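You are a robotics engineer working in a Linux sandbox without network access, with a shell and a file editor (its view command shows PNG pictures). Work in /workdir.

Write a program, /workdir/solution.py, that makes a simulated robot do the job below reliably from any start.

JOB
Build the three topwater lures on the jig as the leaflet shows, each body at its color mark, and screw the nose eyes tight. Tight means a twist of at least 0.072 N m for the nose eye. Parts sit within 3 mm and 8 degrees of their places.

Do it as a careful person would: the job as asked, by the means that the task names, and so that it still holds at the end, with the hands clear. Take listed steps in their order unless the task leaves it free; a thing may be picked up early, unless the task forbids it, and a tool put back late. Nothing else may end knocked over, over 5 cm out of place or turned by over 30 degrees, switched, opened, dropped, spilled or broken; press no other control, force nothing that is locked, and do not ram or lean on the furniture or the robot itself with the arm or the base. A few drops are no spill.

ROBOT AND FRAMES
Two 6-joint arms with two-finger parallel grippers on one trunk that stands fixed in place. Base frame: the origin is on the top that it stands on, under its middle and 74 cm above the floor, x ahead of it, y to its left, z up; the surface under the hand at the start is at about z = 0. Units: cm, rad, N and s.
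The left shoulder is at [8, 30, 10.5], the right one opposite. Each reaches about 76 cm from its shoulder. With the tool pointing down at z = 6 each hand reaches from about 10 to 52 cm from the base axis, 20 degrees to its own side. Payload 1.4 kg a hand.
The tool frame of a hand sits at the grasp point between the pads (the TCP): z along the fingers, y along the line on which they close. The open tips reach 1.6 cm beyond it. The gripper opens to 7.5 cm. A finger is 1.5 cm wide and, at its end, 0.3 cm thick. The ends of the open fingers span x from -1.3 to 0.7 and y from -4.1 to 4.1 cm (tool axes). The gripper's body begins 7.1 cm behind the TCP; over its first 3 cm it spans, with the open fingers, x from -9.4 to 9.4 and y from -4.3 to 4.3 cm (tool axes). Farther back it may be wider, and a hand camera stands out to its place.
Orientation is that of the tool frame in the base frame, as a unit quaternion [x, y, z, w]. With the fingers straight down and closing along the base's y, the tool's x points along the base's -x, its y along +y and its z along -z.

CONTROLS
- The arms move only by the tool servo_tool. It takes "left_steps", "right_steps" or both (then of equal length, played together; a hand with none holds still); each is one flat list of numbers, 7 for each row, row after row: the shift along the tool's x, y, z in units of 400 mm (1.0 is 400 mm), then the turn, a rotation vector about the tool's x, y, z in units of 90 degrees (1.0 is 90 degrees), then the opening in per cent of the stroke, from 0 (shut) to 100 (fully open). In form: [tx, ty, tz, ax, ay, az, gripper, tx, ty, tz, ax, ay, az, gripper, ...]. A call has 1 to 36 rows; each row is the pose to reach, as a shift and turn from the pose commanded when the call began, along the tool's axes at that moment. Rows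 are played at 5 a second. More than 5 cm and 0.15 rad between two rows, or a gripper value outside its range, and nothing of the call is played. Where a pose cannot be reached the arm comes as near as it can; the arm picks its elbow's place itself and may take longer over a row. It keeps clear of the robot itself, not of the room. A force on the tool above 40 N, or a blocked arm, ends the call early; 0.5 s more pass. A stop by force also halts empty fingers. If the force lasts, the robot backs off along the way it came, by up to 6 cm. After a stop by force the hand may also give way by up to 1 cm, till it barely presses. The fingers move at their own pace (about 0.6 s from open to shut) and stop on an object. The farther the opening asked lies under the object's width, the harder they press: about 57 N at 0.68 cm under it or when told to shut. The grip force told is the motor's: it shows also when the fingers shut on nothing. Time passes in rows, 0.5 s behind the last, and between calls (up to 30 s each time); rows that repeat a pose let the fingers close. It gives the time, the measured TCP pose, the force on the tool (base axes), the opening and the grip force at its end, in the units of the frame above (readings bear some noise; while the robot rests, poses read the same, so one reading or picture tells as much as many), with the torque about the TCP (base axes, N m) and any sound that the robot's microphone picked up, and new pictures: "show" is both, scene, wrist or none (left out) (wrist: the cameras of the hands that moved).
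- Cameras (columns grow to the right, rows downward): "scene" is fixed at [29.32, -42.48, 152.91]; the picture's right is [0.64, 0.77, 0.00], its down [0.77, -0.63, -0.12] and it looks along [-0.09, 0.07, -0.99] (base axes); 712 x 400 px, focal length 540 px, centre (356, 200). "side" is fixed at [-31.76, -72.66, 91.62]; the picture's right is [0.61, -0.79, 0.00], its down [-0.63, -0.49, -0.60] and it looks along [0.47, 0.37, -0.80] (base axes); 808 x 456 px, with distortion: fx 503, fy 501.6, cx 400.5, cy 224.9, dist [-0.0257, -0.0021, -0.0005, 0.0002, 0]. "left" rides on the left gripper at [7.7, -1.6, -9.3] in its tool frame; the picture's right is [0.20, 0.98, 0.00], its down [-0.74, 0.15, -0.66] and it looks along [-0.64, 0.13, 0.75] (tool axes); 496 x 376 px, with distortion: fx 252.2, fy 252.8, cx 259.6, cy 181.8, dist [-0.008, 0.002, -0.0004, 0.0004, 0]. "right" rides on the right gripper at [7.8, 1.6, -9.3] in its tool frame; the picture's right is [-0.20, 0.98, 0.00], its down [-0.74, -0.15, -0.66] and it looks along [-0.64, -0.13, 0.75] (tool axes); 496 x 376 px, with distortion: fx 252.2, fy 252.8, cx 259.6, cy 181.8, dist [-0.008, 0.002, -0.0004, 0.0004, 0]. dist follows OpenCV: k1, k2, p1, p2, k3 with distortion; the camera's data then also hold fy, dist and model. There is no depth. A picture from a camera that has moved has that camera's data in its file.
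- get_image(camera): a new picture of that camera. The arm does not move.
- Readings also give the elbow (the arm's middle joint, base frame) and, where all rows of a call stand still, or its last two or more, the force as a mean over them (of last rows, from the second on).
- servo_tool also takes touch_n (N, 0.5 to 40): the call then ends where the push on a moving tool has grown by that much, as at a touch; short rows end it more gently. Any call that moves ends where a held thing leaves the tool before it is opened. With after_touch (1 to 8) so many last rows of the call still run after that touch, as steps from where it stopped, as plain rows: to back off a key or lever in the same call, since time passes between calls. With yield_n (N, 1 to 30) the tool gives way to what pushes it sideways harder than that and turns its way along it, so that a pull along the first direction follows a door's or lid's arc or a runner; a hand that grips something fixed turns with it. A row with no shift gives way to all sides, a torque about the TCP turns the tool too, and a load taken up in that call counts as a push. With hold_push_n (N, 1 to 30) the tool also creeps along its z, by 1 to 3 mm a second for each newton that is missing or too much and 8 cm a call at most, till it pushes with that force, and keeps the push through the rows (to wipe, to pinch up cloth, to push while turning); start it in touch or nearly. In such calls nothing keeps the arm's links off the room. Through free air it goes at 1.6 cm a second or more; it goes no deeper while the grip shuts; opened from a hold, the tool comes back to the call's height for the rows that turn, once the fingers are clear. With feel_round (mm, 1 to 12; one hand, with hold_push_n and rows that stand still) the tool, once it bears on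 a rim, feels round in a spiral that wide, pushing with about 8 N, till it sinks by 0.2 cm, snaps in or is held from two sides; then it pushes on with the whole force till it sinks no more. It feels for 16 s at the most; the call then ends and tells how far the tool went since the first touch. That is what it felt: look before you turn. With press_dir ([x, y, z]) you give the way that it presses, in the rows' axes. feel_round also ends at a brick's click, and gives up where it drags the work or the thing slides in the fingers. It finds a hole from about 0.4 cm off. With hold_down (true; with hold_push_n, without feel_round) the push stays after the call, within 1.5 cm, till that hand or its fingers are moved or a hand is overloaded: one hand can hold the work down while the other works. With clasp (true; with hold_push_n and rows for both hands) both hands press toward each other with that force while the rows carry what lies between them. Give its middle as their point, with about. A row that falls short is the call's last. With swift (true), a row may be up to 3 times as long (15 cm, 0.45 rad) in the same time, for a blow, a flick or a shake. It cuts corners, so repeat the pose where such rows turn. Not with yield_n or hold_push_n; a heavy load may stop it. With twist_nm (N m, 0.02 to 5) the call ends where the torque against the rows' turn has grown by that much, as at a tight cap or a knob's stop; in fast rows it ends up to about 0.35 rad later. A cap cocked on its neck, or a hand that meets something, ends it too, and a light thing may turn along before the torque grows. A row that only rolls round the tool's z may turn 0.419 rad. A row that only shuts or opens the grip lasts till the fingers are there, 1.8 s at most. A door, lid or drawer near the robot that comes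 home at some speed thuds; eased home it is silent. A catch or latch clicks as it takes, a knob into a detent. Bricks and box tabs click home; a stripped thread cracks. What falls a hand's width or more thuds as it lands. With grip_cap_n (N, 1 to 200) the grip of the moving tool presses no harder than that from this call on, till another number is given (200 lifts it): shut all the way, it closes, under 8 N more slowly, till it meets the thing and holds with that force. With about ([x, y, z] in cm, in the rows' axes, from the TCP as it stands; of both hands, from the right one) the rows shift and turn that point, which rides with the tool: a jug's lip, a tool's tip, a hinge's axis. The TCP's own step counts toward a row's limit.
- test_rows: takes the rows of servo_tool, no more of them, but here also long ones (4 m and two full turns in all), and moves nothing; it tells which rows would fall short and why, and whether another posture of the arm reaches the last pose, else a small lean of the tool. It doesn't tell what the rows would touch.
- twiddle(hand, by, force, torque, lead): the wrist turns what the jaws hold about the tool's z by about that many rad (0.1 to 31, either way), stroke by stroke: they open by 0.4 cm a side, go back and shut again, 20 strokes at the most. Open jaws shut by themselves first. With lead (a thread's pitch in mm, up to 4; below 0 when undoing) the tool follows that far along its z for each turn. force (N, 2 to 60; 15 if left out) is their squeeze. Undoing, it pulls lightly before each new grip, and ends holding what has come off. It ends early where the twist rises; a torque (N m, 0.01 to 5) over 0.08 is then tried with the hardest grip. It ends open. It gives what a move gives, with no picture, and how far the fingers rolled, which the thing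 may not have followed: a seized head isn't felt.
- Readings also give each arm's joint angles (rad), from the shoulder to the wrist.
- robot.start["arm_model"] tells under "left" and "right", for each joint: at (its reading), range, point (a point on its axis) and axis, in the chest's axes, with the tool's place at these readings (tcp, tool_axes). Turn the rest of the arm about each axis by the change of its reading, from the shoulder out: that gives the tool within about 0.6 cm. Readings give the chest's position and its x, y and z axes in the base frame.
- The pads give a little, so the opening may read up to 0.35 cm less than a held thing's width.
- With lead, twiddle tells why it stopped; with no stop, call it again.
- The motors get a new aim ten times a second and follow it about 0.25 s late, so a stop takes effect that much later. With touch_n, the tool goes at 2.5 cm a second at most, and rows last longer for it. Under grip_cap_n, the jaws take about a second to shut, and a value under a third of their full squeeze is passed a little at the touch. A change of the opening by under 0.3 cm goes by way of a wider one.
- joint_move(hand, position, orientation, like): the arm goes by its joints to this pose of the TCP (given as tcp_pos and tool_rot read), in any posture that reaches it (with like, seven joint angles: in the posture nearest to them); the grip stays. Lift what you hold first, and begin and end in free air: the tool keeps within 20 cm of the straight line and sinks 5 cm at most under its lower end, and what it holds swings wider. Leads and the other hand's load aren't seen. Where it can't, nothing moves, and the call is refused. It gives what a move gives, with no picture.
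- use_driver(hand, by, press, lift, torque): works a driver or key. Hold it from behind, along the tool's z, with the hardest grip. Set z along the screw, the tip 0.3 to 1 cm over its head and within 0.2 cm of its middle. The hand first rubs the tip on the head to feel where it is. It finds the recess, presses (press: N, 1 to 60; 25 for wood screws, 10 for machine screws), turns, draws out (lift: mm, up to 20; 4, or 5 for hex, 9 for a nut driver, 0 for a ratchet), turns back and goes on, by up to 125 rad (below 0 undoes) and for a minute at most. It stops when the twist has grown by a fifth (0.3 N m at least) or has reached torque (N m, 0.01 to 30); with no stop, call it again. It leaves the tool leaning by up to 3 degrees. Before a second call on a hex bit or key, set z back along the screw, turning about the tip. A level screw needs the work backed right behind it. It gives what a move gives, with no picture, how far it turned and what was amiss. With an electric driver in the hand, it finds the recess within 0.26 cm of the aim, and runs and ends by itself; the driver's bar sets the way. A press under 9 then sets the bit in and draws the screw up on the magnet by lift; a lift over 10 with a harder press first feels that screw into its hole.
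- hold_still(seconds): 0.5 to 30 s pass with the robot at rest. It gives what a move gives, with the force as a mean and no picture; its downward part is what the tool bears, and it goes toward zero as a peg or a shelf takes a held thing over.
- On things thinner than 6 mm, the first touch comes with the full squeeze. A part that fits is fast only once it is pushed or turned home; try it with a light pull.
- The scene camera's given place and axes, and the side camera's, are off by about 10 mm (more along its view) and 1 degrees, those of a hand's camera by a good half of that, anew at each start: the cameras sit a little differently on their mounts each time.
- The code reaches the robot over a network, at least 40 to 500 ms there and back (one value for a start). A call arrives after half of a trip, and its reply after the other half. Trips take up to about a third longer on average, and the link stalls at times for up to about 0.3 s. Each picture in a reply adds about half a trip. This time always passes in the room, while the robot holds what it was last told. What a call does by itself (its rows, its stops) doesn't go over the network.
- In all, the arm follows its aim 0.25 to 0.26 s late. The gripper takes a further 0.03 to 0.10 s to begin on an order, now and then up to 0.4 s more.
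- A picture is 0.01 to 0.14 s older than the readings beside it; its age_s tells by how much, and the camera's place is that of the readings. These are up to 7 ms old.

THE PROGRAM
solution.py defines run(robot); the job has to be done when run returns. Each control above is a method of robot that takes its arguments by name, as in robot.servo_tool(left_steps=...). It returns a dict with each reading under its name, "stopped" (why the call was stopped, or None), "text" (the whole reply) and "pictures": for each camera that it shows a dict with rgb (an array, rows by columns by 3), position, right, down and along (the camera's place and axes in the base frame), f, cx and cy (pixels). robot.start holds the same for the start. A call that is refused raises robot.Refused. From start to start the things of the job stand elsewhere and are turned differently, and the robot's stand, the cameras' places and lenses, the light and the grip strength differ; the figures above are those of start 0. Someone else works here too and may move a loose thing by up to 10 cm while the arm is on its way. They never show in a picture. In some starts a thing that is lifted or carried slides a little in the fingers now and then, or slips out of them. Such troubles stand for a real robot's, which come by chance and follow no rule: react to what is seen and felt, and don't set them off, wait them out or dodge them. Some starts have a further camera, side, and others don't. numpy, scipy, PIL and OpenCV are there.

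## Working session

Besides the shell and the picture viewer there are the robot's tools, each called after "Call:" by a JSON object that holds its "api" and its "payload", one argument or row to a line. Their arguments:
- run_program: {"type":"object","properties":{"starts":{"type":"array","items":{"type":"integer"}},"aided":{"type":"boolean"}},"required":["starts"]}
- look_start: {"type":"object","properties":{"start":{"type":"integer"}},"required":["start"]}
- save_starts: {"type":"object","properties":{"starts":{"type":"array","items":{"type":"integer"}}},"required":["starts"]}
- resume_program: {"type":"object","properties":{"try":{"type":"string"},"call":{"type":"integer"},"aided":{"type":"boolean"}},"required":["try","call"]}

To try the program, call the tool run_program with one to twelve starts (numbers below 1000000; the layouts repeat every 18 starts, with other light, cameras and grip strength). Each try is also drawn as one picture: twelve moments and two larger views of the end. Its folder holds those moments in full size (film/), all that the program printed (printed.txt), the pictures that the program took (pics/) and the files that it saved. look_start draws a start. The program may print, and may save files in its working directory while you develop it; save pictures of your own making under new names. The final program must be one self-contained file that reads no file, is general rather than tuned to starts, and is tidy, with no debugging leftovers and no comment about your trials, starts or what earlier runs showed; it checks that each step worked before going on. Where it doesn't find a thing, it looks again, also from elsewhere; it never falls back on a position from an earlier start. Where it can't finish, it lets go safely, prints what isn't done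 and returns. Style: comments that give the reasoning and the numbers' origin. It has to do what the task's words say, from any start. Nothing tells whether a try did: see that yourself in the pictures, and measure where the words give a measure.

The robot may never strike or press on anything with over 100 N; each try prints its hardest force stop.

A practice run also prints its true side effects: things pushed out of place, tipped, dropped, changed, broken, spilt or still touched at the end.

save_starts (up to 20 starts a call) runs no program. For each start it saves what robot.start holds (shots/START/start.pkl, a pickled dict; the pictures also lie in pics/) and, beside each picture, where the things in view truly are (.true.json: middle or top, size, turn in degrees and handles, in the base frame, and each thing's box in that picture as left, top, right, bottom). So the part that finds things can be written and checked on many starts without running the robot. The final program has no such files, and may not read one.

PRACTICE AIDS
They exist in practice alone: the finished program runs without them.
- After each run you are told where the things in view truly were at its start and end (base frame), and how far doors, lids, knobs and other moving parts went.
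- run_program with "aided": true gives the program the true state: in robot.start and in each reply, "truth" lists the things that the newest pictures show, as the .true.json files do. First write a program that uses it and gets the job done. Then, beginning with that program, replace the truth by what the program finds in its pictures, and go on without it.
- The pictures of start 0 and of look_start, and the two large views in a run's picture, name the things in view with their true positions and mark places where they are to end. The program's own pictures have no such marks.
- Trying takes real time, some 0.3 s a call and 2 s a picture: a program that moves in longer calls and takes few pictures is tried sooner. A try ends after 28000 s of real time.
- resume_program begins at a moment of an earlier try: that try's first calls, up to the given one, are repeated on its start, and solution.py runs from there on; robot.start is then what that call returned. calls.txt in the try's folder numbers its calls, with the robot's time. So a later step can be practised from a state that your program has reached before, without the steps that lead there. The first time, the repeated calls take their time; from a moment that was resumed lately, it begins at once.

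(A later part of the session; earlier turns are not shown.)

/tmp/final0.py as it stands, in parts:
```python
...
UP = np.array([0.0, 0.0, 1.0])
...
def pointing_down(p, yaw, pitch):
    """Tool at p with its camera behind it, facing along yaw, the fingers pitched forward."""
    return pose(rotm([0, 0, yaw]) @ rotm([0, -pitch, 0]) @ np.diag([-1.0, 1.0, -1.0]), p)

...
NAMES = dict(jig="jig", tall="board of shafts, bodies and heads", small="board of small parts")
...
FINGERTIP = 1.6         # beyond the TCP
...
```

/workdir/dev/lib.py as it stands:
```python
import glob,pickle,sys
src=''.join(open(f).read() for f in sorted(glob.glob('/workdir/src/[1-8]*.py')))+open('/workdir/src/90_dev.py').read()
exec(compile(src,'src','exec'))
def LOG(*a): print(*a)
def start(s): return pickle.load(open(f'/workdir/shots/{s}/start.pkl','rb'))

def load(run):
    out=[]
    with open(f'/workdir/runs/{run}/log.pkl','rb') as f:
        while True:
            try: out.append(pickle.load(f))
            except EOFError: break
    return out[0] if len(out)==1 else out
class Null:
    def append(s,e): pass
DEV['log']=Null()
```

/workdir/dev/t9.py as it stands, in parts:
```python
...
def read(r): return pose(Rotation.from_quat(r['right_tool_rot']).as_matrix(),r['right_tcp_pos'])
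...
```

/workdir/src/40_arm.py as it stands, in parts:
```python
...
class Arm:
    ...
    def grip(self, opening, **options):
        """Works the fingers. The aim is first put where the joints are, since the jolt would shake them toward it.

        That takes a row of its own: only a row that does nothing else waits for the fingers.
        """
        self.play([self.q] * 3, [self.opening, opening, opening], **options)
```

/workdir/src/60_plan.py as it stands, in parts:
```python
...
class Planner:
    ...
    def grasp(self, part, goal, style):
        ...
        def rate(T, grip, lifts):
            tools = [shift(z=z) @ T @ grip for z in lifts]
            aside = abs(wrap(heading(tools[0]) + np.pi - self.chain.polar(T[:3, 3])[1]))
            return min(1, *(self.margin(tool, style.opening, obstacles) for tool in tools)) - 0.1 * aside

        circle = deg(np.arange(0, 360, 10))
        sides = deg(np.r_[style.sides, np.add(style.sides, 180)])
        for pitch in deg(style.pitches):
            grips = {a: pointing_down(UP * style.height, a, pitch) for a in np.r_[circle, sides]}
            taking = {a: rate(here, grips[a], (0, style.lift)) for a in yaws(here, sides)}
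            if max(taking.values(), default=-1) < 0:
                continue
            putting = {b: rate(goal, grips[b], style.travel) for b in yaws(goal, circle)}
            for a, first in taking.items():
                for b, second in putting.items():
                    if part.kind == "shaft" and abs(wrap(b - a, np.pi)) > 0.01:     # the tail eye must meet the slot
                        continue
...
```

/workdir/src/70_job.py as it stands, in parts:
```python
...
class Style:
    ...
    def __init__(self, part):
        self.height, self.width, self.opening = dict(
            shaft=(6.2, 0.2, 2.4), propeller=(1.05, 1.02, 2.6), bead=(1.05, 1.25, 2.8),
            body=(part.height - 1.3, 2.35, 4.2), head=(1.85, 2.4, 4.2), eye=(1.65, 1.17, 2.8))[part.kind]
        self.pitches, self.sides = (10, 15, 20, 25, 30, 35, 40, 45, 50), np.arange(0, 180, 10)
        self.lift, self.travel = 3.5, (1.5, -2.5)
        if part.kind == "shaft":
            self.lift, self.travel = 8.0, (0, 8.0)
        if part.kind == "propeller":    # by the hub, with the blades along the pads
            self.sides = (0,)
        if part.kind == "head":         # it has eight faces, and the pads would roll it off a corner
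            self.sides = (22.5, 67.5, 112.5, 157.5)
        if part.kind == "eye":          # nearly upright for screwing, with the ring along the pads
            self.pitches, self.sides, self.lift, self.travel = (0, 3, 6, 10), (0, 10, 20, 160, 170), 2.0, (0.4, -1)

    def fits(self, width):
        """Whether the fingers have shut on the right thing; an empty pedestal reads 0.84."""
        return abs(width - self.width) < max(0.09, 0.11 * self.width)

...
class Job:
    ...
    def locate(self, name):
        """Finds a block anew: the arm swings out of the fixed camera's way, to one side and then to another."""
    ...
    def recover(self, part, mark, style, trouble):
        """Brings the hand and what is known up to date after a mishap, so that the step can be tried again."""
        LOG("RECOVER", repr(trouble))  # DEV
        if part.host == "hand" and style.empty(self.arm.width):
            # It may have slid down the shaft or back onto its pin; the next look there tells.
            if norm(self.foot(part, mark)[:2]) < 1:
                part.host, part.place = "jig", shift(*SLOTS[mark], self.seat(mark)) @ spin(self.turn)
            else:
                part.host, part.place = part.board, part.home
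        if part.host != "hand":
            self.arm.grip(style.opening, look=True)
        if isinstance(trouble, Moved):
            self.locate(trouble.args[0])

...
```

```bash
cd /workdir; cat src/40_arm.py src/50_sight.py; cat dev/exp_head.py | tail -70
```

```text
# ---------------------------------------------------------------- the arm

class Chain:
    """Kinematics of the right arm as its motors read it."""
    MOVING = [0, 1, 3, 4, 5, 6]     # the third entry of the readings is a joint without travel

    def __init__(self, start):
        model, chest = start["arm_model"]["right"], np.array(start["chest position"])
        self.rest = np.array(model["at"])[self.MOVING]
        self.limits = np.array(model["range"])[self.MOVING]
        self.limits[2, 0] = 0.55    # the arm is straight at 0.24; near there a small move swings the joints widely
        self.points = np.array(model["point"])[self.MOVING] + chest
        self.axes = np.array([unit(a) for a in np.array(model["axis"])[self.MOVING]])
        self.tool = pose(Rotation.from_matrix(np.array(model["tool_axes"]).T).as_matrix(), model["tcp"] + chest)

    def forward(self, q):
        """Tool pose and Jacobian."""
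        R, t = np.eye(3), np.zeros(3)
        points, axes = np.empty((6, 3)), np.empty((6, 3))
        for i in range(6):
            points[i], axes[i] = R @ self.points[i] + t, R @ self.axes[i]
            R = R @ rotm(self.axes[i] * (q[i] - self.rest[i]))
            t = points[i] - R @ self.points[i]
        T = pose(R, t) @ self.tool
        return T, np.vstack([np.cross(axes, T[:3, 3] - points).T, axes.T])

    def polar(self, p):
        """Distance and bearing of a point from the first joint."""
        x, y = p[:2] - self.points[0, :2]
        return np.hypot(x, y), np.arctan2(y, x)

    def inverse(self, T, q=None):
        """Joint angles for a pose, or None."""
        if q is None:
            q = np.r_[self.polar(T[:3, 3])[1], 0.3, 1.5, 1.2, np.pi / 2, 0]
            q[5] = self.axes[5, 2] * wrap(heading(T) + np.pi - q[0])
        scale = np.r_[1, 1, 1, 20, 20, 20]      # 1 rad counts as 20 cm
        for _ in range(40):
            now, J = self.forward(q)
            miss = np.r_[T[:3, 3] - now[:3, 3], rotv(T @ inv(now))] * scale
            if np.abs(miss).max() < 1e-3:
                return q
            J = J * scale[:, None]
            step = np.linalg.solve(J.T @ J + 0.01 * np.eye(6), J.T @ miss)
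            q = q + step * min(1, 0.4 / np.abs(step).max())
        return None

    def room(self, q):
        """How far the joints are from their limits."""
        return -1.0 if q is None else np.minimum(q - self.limits[:, 0], self.limits[:, 1] - q).min()


class Survey:
    """Kalman filter over what the motors do not tell and over the places of the three blocks.

    The true tool pose is modelled as: stand * chain(angles + offsets + sag) * tool * rest, where rest
    takes up what the other terms miss near the present posture.
    """
    OFFSET, SAG, TOOL, STAND, REST = slice(0, 6), slice(6, 12), slice(12, 18), slice(18, 21), slice(21, 27)
    BLOCK = dict(jig=slice(27, 30), tall=slice(30, 33), small=slice(33, 36))
    REST_SPREAD = np.r_[[0.06] * 3, [0.004] * 3]

    def __init__(self, chain):
        self.chain = chain
        self.x = np.zeros(36)
        self.x[self.STAND] = -0.45, 0, -0.02    # the stand bows under the arm's weight
        self.cov = np.diag(np.r_[1e-4, 0.025, 0.025, 0.025, 0.025, 0.06, [0.02] * 6, [0.2] * 3, [0.015] * 3,
                                 0.4, 0.012, 0.012, self.REST_SPREAD, [1] * 9] ** 2)
        self.last = np.eye(4)

    def tool(self, q, x=None):
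        x = self.x if x is None else x
        lever = self.chain.forward(q)[1][2] / 40    # of a weight at the tool, in units of 40 cm
        bent = self.chain.forward(q + x[self.OFFSET] + x[self.SAG] * lever)[0]
        return motion(np.r_[0, 0, x[self.STAND], 0]) @ bent @ motion(x[self.TOOL]) @ motion(x[self.REST])

    def angles(self, T, q=None):
        """Motor angles at which the tool truly is at T, or None."""
        q = self.chain.inverse(T, q)
        for _ in range(3):
            if q is not None:
                q = self.chain.inverse(self.chain.forward(q)[0] @ inv(self.tool(q)) @ T, q)
        return q

    def block(self, name, x=None):
        bx, by, yaw = (self.x if x is None else x)[self.BLOCK[name]]
        return shift(bx, by) @ spin(yaw)

    def reset(self, name, place, spread):
        k = self.BLOCK[name]
        self.x[k] = place
        self.cov[k, :] = self.cov[:, k] = 0
        self.cov[k, k] = np.diag(np.square(spread))

    def loosen(self, name, slack):
        """A block may have slid by about slack, and turned so that its corners move as much."""
        k = self.BLOCK[name]
        self.cov[k, k] += np.diag(np.square([slack, slack, slack / 14]))

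    def moved_to(self, q):
        """What was learnt about the last posture fades over some 15 cm or 0.75 rad."""
        here = self.chain.forward(q)[0]
        way = six(inv(self.last) @ here)
        keep = np.exp(-(0.3 + norm(way[:3]) + 20 * norm(way[3:])) / 15)
        self.last, k = here, self.REST
        self.x[k] *= keep
        self.cov[k, :] *= keep
        self.cov[:, k] *= keep
        self.cov[k, k] += np.diag(self.REST_SPREAD ** 2 * (1 - keep ** 2))

    def expect(self, name, q):
        """Pose of a block in the tool frame, with the Jacobian of a small motion ahead of that pose."""
        def seen(e):
            return inv(self.tool(q, self.x + e)) @ self.block(name, self.x + e)
        T = seen(0)
        return T, slopes(lambda e: six(seen(e) @ inv(T)), len(self.x))[1]

    def learn(self, J, d, information):
        """Takes in a fit that moved the expected pose by d under the prior J cov J'."""
        prior = J @ self.cov @ J.T
        gain = self.cov @ J.T @ inv(prior)
        self.x += gain @ d
        self.cov -= gain @ (prior - inv(inv(prior) + information)) @ gain.T
        self.cov = (self.cov + self.cov.T) / 2


class Stuck(Exception):
    """A step did not work out."""


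class Moved(Stuck):
    """A block is not where it was; the argument is its name."""


class Missing(Stuck):
    """A part is not in its place, so that trying again is of no use."""


class Arm:
    """The right arm with its camera. It is moved in motor angles, so that each joint's friction can be allowed for."""
    # From the readings of slow moves (rad): a joint can rest up to PLAY from its aim, and trails it by LAG.
    PLAY = np.array([0.006, 0.018, 0.02, 0.014, 0.013, 0.012])
    LAG = np.array([0.0035, 0.008, 0.0095, 0.0085, 0.0075, 0.0065])

    def __init__(self, robot):
        self.robot = robot
        self.chain = Chain(robot.start)
        self.survey = Survey(self.chain)
        self.mount = CAMERA
        self.note(robot.start)
        # Rows count from the robot's own aim. It is known exactly only after a move by the joints.
        self.aim, self.aim_known, self.opening = self.q, False, 7.5

    def note(self, reply):
        read = pose(Rotation.from_quat(reply["right_tool_rot"]).as_matrix(), reply["right_tcp_pos"])
        if "right" in reply.get("pictures", {}):
            self.picture = Picture(reply["pictures"]["right"])
            read = self.picture.told @ inv(CAMERA)      # the same reading with one more digit
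        self.q = self.chain.inverse(read, np.array(reply["right_joint angles"])[Chain.MOVING])
        self.width = reply["right_width"]
        self.twist = np.dot(reply["right_moment"], UP)

    @property
    def pose(self):
        return self.survey.tool(self.q)

    def call(self, control, **arguments):
        try:
            reply = control(**arguments)
        except self.robot.Refused as refusal:
            raise Stuck(f"a move was refused: {refusal}")
        self.note(reply)
        if reply["stopped"] or "out of reach" in reply["text"]:
            self.aim, self.aim_known = self.q, False
            raise Stuck(reply["stopped"] or "the arm fell short")

    def play(self, aims, opening=None, look=False, **options):
        """Plays a list of aims, five a second, with one opening for all or one for each."""
        openings = np.broadcast_to(self.opening if opening is None else opening, len(aims))
        self.opening = openings[-1]
        aims = np.clip(aims, self.chain.limits[:, 0] + 0.003, self.chain.limits[:, 1] - 0.003)
        scale = np.r_[[40] * 3, [np.pi / 2] * 3]
        for k in range(0, len(aims), 36):
            back = inv(self.chain.forward(self.aim)[0])
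            rows = [np.r_[six(back @ self.chain.forward(q)[0]) / scale, min(width / 0.075, 100)]
                    for q, width in zip(aims[k:k + 36], openings[k:])]
            self.call(self.robot.servo_tool, right_steps=np.ravel(rows).tolist(),
                      show="wrist" if look and k + 36 >= len(aims) else "none", **options)
            self.aim = aims[k + len(rows) - 1]

    def angles(self, T, near):
        q = self.survey.angles(T, near)
        if self.chain.room(q) < -0.015:     # within a joint's play of its limit it comes near enough
            raise Stuck("a pose is out of reach")
        return q

    def go(self, *poses, settle=False, **options):
        """Goes along straight lines, by up to 3 cm and 0.12 rad a row."""
        path = [self.aim]
        for T in poses:
            A, B = (self.chain.forward(q)[0] for q in (path[-1], self.angles(T, path[-1])))
            way = six(inv(A) @ B)
            n = int(max(norm(way[:3]) / 3, norm(way[3:]) / 0.12)) + 1
            for i in range(1, n + 1):
                path.append(self.chain.inverse(between(A, B, i / n), path[-1]))
                if self.chain.room(path[-1]) < -0.015:
                    raise Stuck("a way is out of reach")
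        end = path[-1]
        if settle:      # a dying wobble leaves each joint in the middle of its play
            path += [end + f * self.PLAY for f in (1, -1, 0.7, -0.7, 0.4, -0.4)]
        self.play(path[1:] + [end], **options)

    def jump(self, T):
        """Goes by the joints; for free air only."""
        q = self.angles(T, self.q)
        told = self.chain.forward(q)[0]
        self.call(self.robot.joint_move, hand="right", position=told[:3, 3].tolist(),
                  orientation=Rotation.from_matrix(told[:3, :3]).as_quat().tolist())
        self.aim, self.aim_known = q, True

    def creep(self, T, step=0.4, **options):
        """A short move in which each joint's aim leads it by its lag. Pressing on something gives about 10 N a cm."""
        miss, lead = self.angles(T, self.q) - self.q, self.aim - self.q
        pulling = lead * np.sign(miss) > 0.6 * self.LAG
        lead = np.where(pulling, np.clip(lead, -2 * self.LAG, 2 * self.LAG), np.sign(miss) * self.LAG)
        lead = np.where(np.abs(miss) < 0.0012, 0.7 * np.clip(self.aim - self.q, -self.LAG, self.LAG), lead)
        way = six(inv(self.pose) @ T)
        n = int(max(norm(way[:3]) / step, norm(way[3:]) / 0.05)) + 1
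        self.play([self.q + lead + miss * i / n for i in range(1, n + 1)], **options)

    def fine(self, T, point, tolerance, tries=3):
        """Creeps till a point of the tool frame is within tolerance of where T has it."""
        for _ in range(tries):
            if norm(apply(T, point) - apply(self.pose, point)) > tolerance:
                self.creep(T)

    def trace(self, poses, **options):
        """Follows a list of close poses, one a row, each joint's aim leading it by its lag."""
        q, lead, aims = self.q, np.clip(self.aim - self.q, -self.LAG, self.LAG), []
        for T in poses:
            new = self.angles(T, q)
            lead = np.where(np.abs(new - q) > (0.0008 if aims else 0.003), np.sign(new - q) * self.LAG, lead)
            q = new
            aims.append(q + lead)
        self.play(aims, **options)

    def grip(self, opening, **options):
        """Works the fingers. The aim is first put where the joints are, since the jolt would shake them toward it.

        That takes a row of its own: only a row that does nothing else waits for the fingers.
        """
        self.play([self.q] * 3, [self.opening, opening, opening], **options)


# ---------------------------------------------------------------- seeing with the hand camera

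class Sight:
    """Finds the blocks and single parts in the newest picture of the hand camera."""

    def __init__(self, arm, parts):
        self.arm, self.parts, self.survey = arm, parts, arm.survey

    def calibrate(self):
        """Finds how the camera truly sits on the hand from the outline of the fingers. Tells whether it did."""
        arm, picture = self.arm, self.arm.picture
        edges = finger_edges(arm.width, CAMERA[1, 3])
        tints = np.tile(TINT["black"], (len(edges), 1))
        seen = turned(edges, inv(CAMERA))
        normals = picture.normals(seen)[1]
        # The mount is off by about 0.4 cm across the view and 0.9 cm along it; four times that is searched.
        across, along = np.arange(-1.6, 1.61, 0.1), np.arange(-3.6, 3.61, 0.2)
        trials = np.stack(np.meshgrid(across, across, along), -1).reshape(-1, 3)
        score = np.concatenate([picture.support(picture.project(seen[None, :, 0] - some[:, None]), normals, tints, 2)
                                for some in np.array_split(trials, 20)])

        def model(T):
            inside = picture.inside(picture.project(apply(T, edges[:, 0])))
            return edges[inside], tints[inside]

        prior = np.diag(np.r_[0.5, 0.5, 1.0, [0.008] * 3] ** 2)
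        fit = fit_edges(picture, model, lambda d: inv(CAMERA @ motion(d)), prior, (6, 4, 3, 2, 2),
                        np.r_[trials[score.argmax()], 0, 0, 0])
        LOG("calibrate", fit.good, fit.count, fit.d)  # DEV
        arm.mount = CAMERA @ motion(fit.d)
        return fit.good > max(40, 0.6 * fit.count)

    def in_view(self, points, skip=None):
        """Which points of the tool frame the camera sees past the fingers and the held part."""
        arm = self.arm
        eye, local = arm.mount[:3, 3], apply(inv(arm.mount), points)
        seen = (local[:, 2] > 2) & arm.picture.inside(arm.picture.project(local))
        for hull in finger_hulls(arm.width) + [RAIL]:
            seen &= ~hidden(eye, points, hull, 0.1)
        for part in self.parts:
            if part.host == "hand" and part is not skip:
                back = inv(part.place)
                seen &= ~hidden(apply(back, eye), apply(back, points), part.shape.planes, 0.15)
        return seen

    def block(self, name, slack=0.0):
        """Fits a block that may have slid by about slack, and updates the survey. False means that it is not there."""
        arm = self.arm
        self.survey.moved_to(arm.q)
        self.survey.loosen(name, slack)
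        expected, J = self.survey.expect(name, arm.q)
        prior = J @ self.survey.cov @ J.T
        to_camera = inv(arm.mount)

        def placing(d):
            return to_camera @ motion(d) @ expected

        def model(T):
            edges, tints = block_edges(name, inv(T)[:3, 3], self.parts)
            seen = self.in_view(apply(arm.mount @ T, edges[:, 0]))
            return edges[seen], tints[seen]

        fit = match(arm.picture, model, placing, prior)
        surprise = fit.d @ inv(prior) @ fit.d
        LOG(f"block {name} {fit.good}/{fit.count} slack {slack} surprise {surprise:.1f} d {fit.d.round(3)}")  # DEV
        DRAW(arm.picture, placing(fit.d), model, name)  # DEV
        # Shadows and stripes spoil up to half of the edges. The wider the search, the more fit by chance.
        enough = 0.6 if np.trace(prior[:3, :3]) > 0.5 ** 2 else 0.45
        if fit.good < max(16, enough * fit.count) or surprise > 50:
            return fit.count < 36       # a steeply pitched hand may look right over it, which tells nothing
        self.survey.learn(J, fit.d, fit.information)
        return True

    def outline(self, part, moved, spread, tint="any"):
        """Fits a single part whose pose in the tool frame is moved(d), d having the given spread."""
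        arm = self.arm
        to_camera = inv(arm.mount)

        def model(T):
            edges = part_edges(part, inv(T)[:3, 3])
            edges = edges[self.in_view(apply(arm.mount @ T, edges[:, 0]), part)]
            return edges, np.tile(TINT[tint], (len(edges), 1))

        return match(arm.picture, model, lambda d: to_camera @ moved(d), np.diag(np.square(spread)))

    def held(self, part):
        """Corrects the place of the held part if it has slid along its axis or, being a shaft, rolled in the pads."""
        def moved(d):
            return motion(np.r_[0, 0, 0, 0, d[3], 0]) @ part.place @ shift(*d[:3])

        fit = self.outline(part, moved, [0.03, 0.03, 0.3, 0.04 if part.kind == "shaft" else 0.002])
        LOG("heldfit", part.kind, fit.good, fit.count, fit.d)  # DEV
        # The place at which it was gripped is the more exact one, unless the picture differs from it by more than
        # its own scatter. That is greatest along the line of sight, where 1 cm of slide goes with 0.11 rad of roll.
        slide, roll = fit.d[2:]
        if fit.good > 0.55 * fit.count and not (-0.16 < slide < 0.35 and abs(roll - 0.11 * slide) < 0.03):
            LOG("SLID")  # DEV
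            part.place = moved(fit.d * [0, 0, 1, 1])

    def at_rest(self, part):
        """Pose in the tool frame of a part at its place on its block."""
        return inv(self.arm.pose) @ self.survey.block(part.host) @ part.place

    def raised(self, head, by):
        """Tells whether a head is seen more than so much above its place; one at rest reads within 0.2 cm."""
        T = self.at_rest(head) @ shift(z=by)
        fit = self.outline(head, lambda d: T @ shift(*d), [0.07, 0.07, 0.3], head.tint)
        LOG("risen", by + fit.d[2], fit.good, fit.count, [t["centre"] for t in DEV["robot"].truth or [] if "head" in t["name"]])  # DEV
        STAND(self, head)  # DEV
        return fit.good > 0.4 * fit.count and fit.d[2] > 0

    def standing(self, part):
        """Tells whether a part is seen at its place on its block."""
        # The hub below a bead and the rim below a head have much the same outline, so these go by their colour.
        T, tint = self.at_rest(part), part.tint if part.kind in ("bead", "head") else "any"
        fit = self.outline(part, lambda d: T @ motion(np.r_[d[:3], 0, 0, d[3]]), [0.06, 0.06, 0.04, 0.07], tint)
        LOG("standing", part.kind, part.tint, part.host, fit.good, fit.count, fit.d)  # DEV
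        STAND(self, part)  # DEV
        # Of a part that is there about half of the outline or more fits, of an empty pin a third at most.
        return fit.good > max(10, 0.4 * fit.count)

def main(robot):
    job = Job(robot); job.survey_table(); arm = job.arm
    part = [p for p in job.parts if p.kind == 'head' and p.tint == 'red'][0]
    for pitch in (50, 10):
      st = Style(part); st.pitches = (pitch,)
      grip0, _ = job.plan.grasp(part, job.site('white', TIP), st)
      first = True
      for back, dz, force in ((0, 0, 25), (.7, 0, 25), (0, 0, 12), (.7, 0, 12), (.7, .3, 25), (.35, 0, 25), (1.0, 0, 25), (0, .3, 12), (0, .3, 25), (.7, .55, 25)) if pitch > 20 else ((0, 0, 25), (0, 0, 12), (0, .3, 25), (0, .6, 25)):
        f = -grip0[:3, 0] * [1, 1, 0]; f /= norm(f)
        grip = shift(*(-back * f + dz * UP)) @ grip0
        tool = lambda z: shift(z=z) @ job.plan.world(part) @ grip
        try:
            if first: job.plan.travel(tool(4.5), opening=4.2, look=True); job.see('tall'); first = False
            arm.go(tool(3), settle=True, look=True); job.see('tall'); job.see('tall')
            arm.creep(tool(.3), step=.8); arm.creep(tool(0)); arm.fine(tool(0), (0, 0, 0), .1, 7)
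            arm.grip(0, grip_cap_n=force, look=True); w = [arm.width]
            err = (arm.pose[:3, 3] - tool(0)[:3, 3]); t0 = TRUTH('red lure head')
            arm.creep(shift(z=0.9) @ arm.pose, step=.6, look=True); w.append(arm.width); t1 = TRUTH('red lure head')
            for _ in range(4):
                arm.play([arm.aim] * 14, look=_ == 3); w.append(arm.width)
            t2 = TRUTH('red lure head')
            LOG('VAR', pitch, back, dz, force, 'err fwd %.2f z %.2f' % (err @ (job.plan.world(part)[:3, :3] @ f), err[2]), w, [(t[0]['centre'], t[0]['yaw'], t[0]['tilt']) for t in (t0, t1, t2) if t])
            arm.creep(tool(.1)); arm.grip(4.2)
        except Stuck as e:
            LOG('VAR', pitch, back, dz, force, 'STUCK', e); arm.grip(4.2); first = True
def run(robot): dev_run(robot, main)
```

```bash
cd /workdir; ls runs; ls runs/020* | head; grep -h "^.*grasp " runs/020/*/printed.txt runs/023/*/printed.txt runs/019/*/printed.txt 2>/dev/null | head -5; cat dev/final.sh dev/build.sh; sed -n 1,200p dev/mock.py
```

```text
002_start1
003_start0
004_start0
005_start1
006_start0
006_start13
006_start16
006_start3
008_start0
008_start3
009_start0
010_start0
011_start0
012_start0
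013_start0
014_start0
015_start0
016_start0
016_start13
016_start3
017_start18
017_start19
017_start20
017_start21
017_start22
017_start23
017_start24
017_start25
017_start26
017_start32
017_start34
017_start35
018_start27
018_start28
018_start29
018_start30
018_start31
018_start33
018_start34
018_start39
018_start40
018_start41
018_start42
018_start43
019_start44
019_start45
019_start46
019_start47
019_start48
019_start49
019_start50
019_start51
019_start52
019_start53
019_start54
019_start55
020_start56
020_start57
020_start58
020_start59
020_start60
020_start61
020_start62
020_start63
020_start64
020_start65
020_start66
020_start70
021_start67
021_start68
021_start69
021_start71
021_start72
021_start73
021_start74
021_start75
021_start76
021_start77
021_start78
021_start88
022_start64
022_start66
022_start67
022_start70
022_start80
022_start85
023_start106
023_start79
023_start81
023_start82
023_start83
023_start84
023_start86
023_start87
023_start89
023_start90
023_start91
023_start92
029_start1003
029_start1007
029_start1039
029_start1054
029_start1063
029_start1064
029_start1095
029_start124
029_start91
029_start93
029_start94
029_start95
030_start106
030_start124
runs/020_start56:
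calls.txt
film
film.png
log.pkl
log.txt
pics
printed.txt
solution.py

#!/bin/bash
# tidy self-contained build
cd /workdir; cat src/[1-8]*.py | grep -v '# DEV$' | cat -s > /tmp/final0.py
python3 - <<'P'
import re,ast
s=open('/tmp/final0.py').read()
# two blank lines round top-level definitions and section rulers
out=[];lines=s.split('\n')
indef=False
for i,l in enumerate(lines):
    top=l and not l[0].isspace() and not l.startswith((')',']'))
    if top and out and out[-1]=='' and (l.startswith(('def ','class ','# ----')) or indef) and not out[-2].startswith('# ----'):
        out.append('')
    if top: indef=l.startswith(('def ','class '))
    out.append(l)
s='\n'.join(out); ast.parse(s); open('/workdir/solution.py','w').write(s)
P
#!/bin/bash
# dev/build.sh exp  -> solution.py = src + dev tail
cd /workdir; cat src/[1-8]*.py src/90_dev.py dev/$1.py > solution.py; python3 -c "import ast;ast.parse(open('solution.py').read())"
"""kinematic mock: dev/py dev/mock.py start [fail]"""
from lib import *
import lib,json
s=int(sys.argv[1]);fail=sys.argv[2] if len(sys.argv)>2 else ''
class Refused(Exception): pass
class R:
    Refused=Refused
    def __init__(r):
        r.start=start(s);r.ch=Chain(r.start);r.q=np.array(r.start['right_joint angles'])[Chain.MOVING];r.a=r.q;r.w=7.5;r.t=0;r.n=0
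        r.truth=json.load(open(f'shots/{s}/pics/000_scene.true.json'))['things']
    def reply(r):
        T=r.ch.forward(r.q)[0];j=JOB[0];r.n+=1;DEV['t']=round(r.t)
        return {'right_tool_rot':Rotation.from_matrix(T[:3,:3]).as_quat(),'right_tcp_pos':T[:3,3],'right_joint angles':np.insert(r.q,2,0),'right_width':r.w,'right_moment':[0,0,0.07+0.2*(j.screwed>deg(1445))],'stopped':None,'text':''}
    def servo_tool(r,right_steps,show,swift=False,**kw):
        rows=np.reshape(right_steps,(-1,7));assert 1<=len(rows)<=36;T0=last=r.ch.forward(r.a)[0];k=3 if swift else 1
        for row in rows:
            T=T0@motion(row[:6]*np.r_[[40]*3,[np.pi/2]*3]);w=six(inv(last)@T);last=T
            if norm(w[:3])>5*k or norm(w[3:])>.15*k: raise Refused(str(w))
            r.a=r.ch.inverse(T,r.a);r.q=np.clip(r.q,r.a-Arm.LAG,r.a+Arm.LAG)
            if r.ch.room(r.q)<0: print('LIMIT',r.q)
        r.w=rows[-1,6]*.075 or W[0];r.t+=.2*len(rows)+1
        if fail=='drop' and r.n%97==96: r.w=0
        return r.reply()
    def joint_move(r,hand,position,orientation):
        r.a=r.q=r.ch.inverse(pose(Rotation.from_quat(orientation).as_matrix(),position),r.q);return r.reply()
    def get_image(r,camera): return r.start
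JOB=[];W=[0];r=R();DEV['robot']=r
oi=Job.__init__
def init(j,rb): oi(j,rb);JOB.append(j)
Job.__init__=init
os_=Style.__init__
def si(st,p): os_(st,p);W[0]=st.width
Style.__init__=si
cnt=[0]
def block(si,name,slack=0):
    seed_from_truth(si.survey);cnt[0]+=1
    return not(fail=='moved' and cnt[0]%23 in(11,12))
Sight.block=block;Sight.held=lambda*a:None;Sight.standing=lambda*a:True
if fail=='giveup': Job.find_tip=lambda*a:(_ for _ in()).throw(Stuck('no'))
lib.HELD=lambda*a:0
lib.LOG=lambda*a:print(*a) if a[0] in('RECOVER','GAVE UP','NO RETREAT','started','back','turn') else 0
run(r);print(s,'calls',r.n,'t',r.t)
```

```bash
cd /workdir; grep -h "grasp " runs/020_*/log.txt runs/023_*/log.txt runs/019_*/log.txt 2>/dev/null | head -5; python3 - <<'P'
import glob,re,collections
c=collections.defaultdict(collections.Counter)
for f in glob.glob('/workdir/runs/0[12][0-9]_*/log.txt'):
    if not re.search('/(019|020|022|023)_',f): continue
    s=int(re.search(r'start(\d+)',f).group(1))
    for l in open(f):
        m=re.search(r'grasp (\w+) (\w+) ([-\d.]+) \[\s*([-\d.]+)',l)
        if m: c[m.group(1)][int(float(m.group(4)))]+=1
for k in c: print(k,sorted(c[k].items()))
P
```

```text
[4] grasp shaft brass 1.03 [10. -4. -1.]
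[22] grasp shaft brass 1.04 [10.  6. 11.]
[45] grasp shaft brass 1.06 [10. 36. 41.]
[59] grasp propeller None 1.06 [ 10. -95. -40.]
[82] grasp propeller None 1.08 [ 10. -95. -20.]
shaft [(10, 159), (15, 8), (30, 5), (45, 7)]
propeller [(10, 117), (15, 11), (20, 15), (25, 4), (30, 6)]
bead [(10, 111), (15, 3)]
body [(10, 98), (15, 18), (20, 4), (35, 4)]
head [(10, 105), (25, 4), (45, 1), (50, 4)]
eye [(0, 110), (3, 7)]
```

```bash
cd /workdir; python3 - <<'P'
import re
p='src/70_job.py'; s=open(p).read()
old='''        self.lift, self.travel = 3.5, (1.5, -2.5)
        if part.kind == "shaft":'''
new='''        self.lift, self.travel, self.kind = 3.5, (1.5, -2.5), part.kind
        if part.kind == "shaft":'''
assert old in s; s=s.replace(old,new)
old='''    def fits(self, width):'''
new='''    def grip(self, yaw, pitch):
        """The tool's pose in the part's frame."""
        back = 0.0
        if self.kind == "head":
            # It widens downward, so the pads bear on it with their lowest corner, 0.6 cm off the fingers' axis.
            # Beyond the edge of a face that corner would squeeze it out; it is kept within 0.15 cm of the middle.
            back = max(0.0, FINGERTIP * np.sin(pitch) - 0.6 * np.cos(pitch) - 0.15)
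        return pointing_down([-back * np.cos(yaw), -back * np.sin(yaw), self.height], yaw, pitch)

    def fits(self, width):'''
assert old in s; s=s.replace(old,new)
old="self.locate(trouble.args[0])"; assert old in s; s=s.replace(old,"self.locate(trouble.name)")
open(p,'w').write(s)
p='src/60_plan.py'; s=open(p).read()
old="grips = {a: pointing_down(UP * style.height, a, pitch) for a in np.r_[circle, sides]}"
assert old in s; s=s.replace(old,"grips = {a: style.grip(a, pitch) for a in np.r_[circle, sides]}")
open(p,'w').write(s)
p='src/40_arm.py'; s=open(p).read()
old='''    """A block is not where it was; the argument is its name."""
'''
new='''    """A block does not show where it was."""

    def __init__(self, name):
        super().__init__(f"the {NAMES[name]} is not seen as expected")
        self.name = name
'''
assert old in s; s=s.replace(old,new); open(p,'w').write(s)
P
cat dev/lib.py | head -30; sed -i "s/if a\[0\] in('RECOVER','GAVE UP','NO RETREAT','started','back','turn')/if a[0] in('RECOVER','GAVE UP','NO RETREAT','grasp')/" dev/mock.py; time dev/py dev/mock.py 16; dev/py dev/mock.py 34 moved | tail -8
```

```text
import glob,pickle,sys
src=''.join(open(f).read() for f in sorted(glob.glob('/workdir/src/[1-8]*.py')))+open('/workdir/src/90_dev.py').read()
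exec(compile(src,'src','exec'))
def LOG(*a): print(*a)
def start(s): return pickle.load(open(f'/workdir/shots/{s}/start.pkl','rb'))

def load(run):
    out=[]
    with open(f'/workdir/runs/{run}/log.pkl','rb') as f:
        while True:
            try: out.append(pickle.load(f))
            except EOFError: break
    return out[0] if len(out)==1 else out
class Null:
    def append(s,e): pass
DEV['log']=Null()
grasp shaft brass 1.02 [ 15. -16. -15.]
grasp shaft brass 0.88 [30. -6. -5.]
grasp shaft brass 0.75 [45. -6. -5.]
grasp propeller None 1.0 [ 10. 135.   5.]
grasp propeller None 0.84 [ 30. 135.  -5.]
grasp propeller None 0.99 [ 10. 135. -15.]
grasp bead red 1.1 [10. 45.  5.]
grasp bead red 1.11 [10. 65. -5.]
grasp bead red 1.11 [ 10.  75. -15.]
grasp body green 0.85 [35. -6.  5.]
grasp body orange 1.11 [ 10. -26.  -5.]
grasp body white 1.02 [ 20. -26. -15.]
grasp propeller None 0.19 [ 25. 135.  -5.]
grasp head yellow 0.92 [ 25. -23.   5.]
grasp head black 0.72 [45. 22. -5.]
grasp head red 1.05 [ 10. -23. -15.]
grasp eye brass 0.6 [  0. 115.   5.]
The nose eye at the green mark is tight: 0.20 N m after 4.1 turns.
grasp eye brass 0.6 [  0. 115.  -5.]
The nose eye at the orange mark is tight: 0.20 N m after 4.1 turns.
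grasp eye brass 0.58 [  3. 115. -15.]
The nose eye at the white mark is tight: 0.20 N m after 4.1 turns.
The three lures are built.
16 calls 483 t 1066.8000000000009
RECOVER Moved('the jig is not seen as expected')
The nose eye at the green mark is tight: 0.20 N m after 4.1 turns.
grasp eye brass 0.6 [  0. 115.  -5.]
The nose eye at the orange mark is tight: 0.20 N m after 4.1 turns.
grasp eye brass 0.58 [  3. 115. -15.]
The nose eye at the white mark is tight: 0.20 N m after 4.1 turns.
The three lures are built.
34 calls 500 t 1147.3999999999992
real	1m42.158s
user	1m41.224s
sys	0m0.909s
```

```bash
cd /workdir; dev/final.sh; awk 'length>120' solution.py; grep -n "LOG\|DEV\|HELD\|STAND(\|DRAW" solution.py; python3 -c "import solution"; wc -l solution.py; cp solution.py dev/final_031.py; diff dev/final_024.py solution.py
```

```text
1490 solution.py
608c608,612
<     """A block is not where it was; the argument is its name."""
---
>     """A block does not show where it was."""
> 
>     def __init__(self, name):
>         super().__init__(f"the {NAMES[name]} is not seen as expected")
>         self.name = name
961c965
<             grips = {a: pointing_down(UP * style.height, a, pitch) for a in np.r_[circle, sides]}
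---
>             grips = {a: style.grip(a, pitch) for a in np.r_[circle, sides]}
1011c1015
<         self.lift, self.travel = 3.5, (1.5, -2.5)
---
>         self.lift, self.travel, self.kind = 3.5, (1.5, -2.5), part.kind
1020a1025,1033
>     def grip(self, yaw, pitch):
>         """The tool's pose in the part's frame."""
>         back = 0.0
>         if self.kind == "head":
>             # It widens downward, so the pads bear on it with their lowest corner, 0.6 cm off the fingers' axis.
>             # Beyond the edge of a face that corner would squeeze it out; it is kept within 0.15 cm of the middle.
>             back = max(0.0, FINGERTIP * np.sin(pitch) - 0.6 * np.cos(pitch) - 0.15)
>         return pointing_down([-back * np.cos(yaw), -back * np.sin(yaw), self.height], yaw, pitch)
> 
1412c1425
<             self.locate(trouble.args[0])
---
>             self.locate(trouble.name)
```

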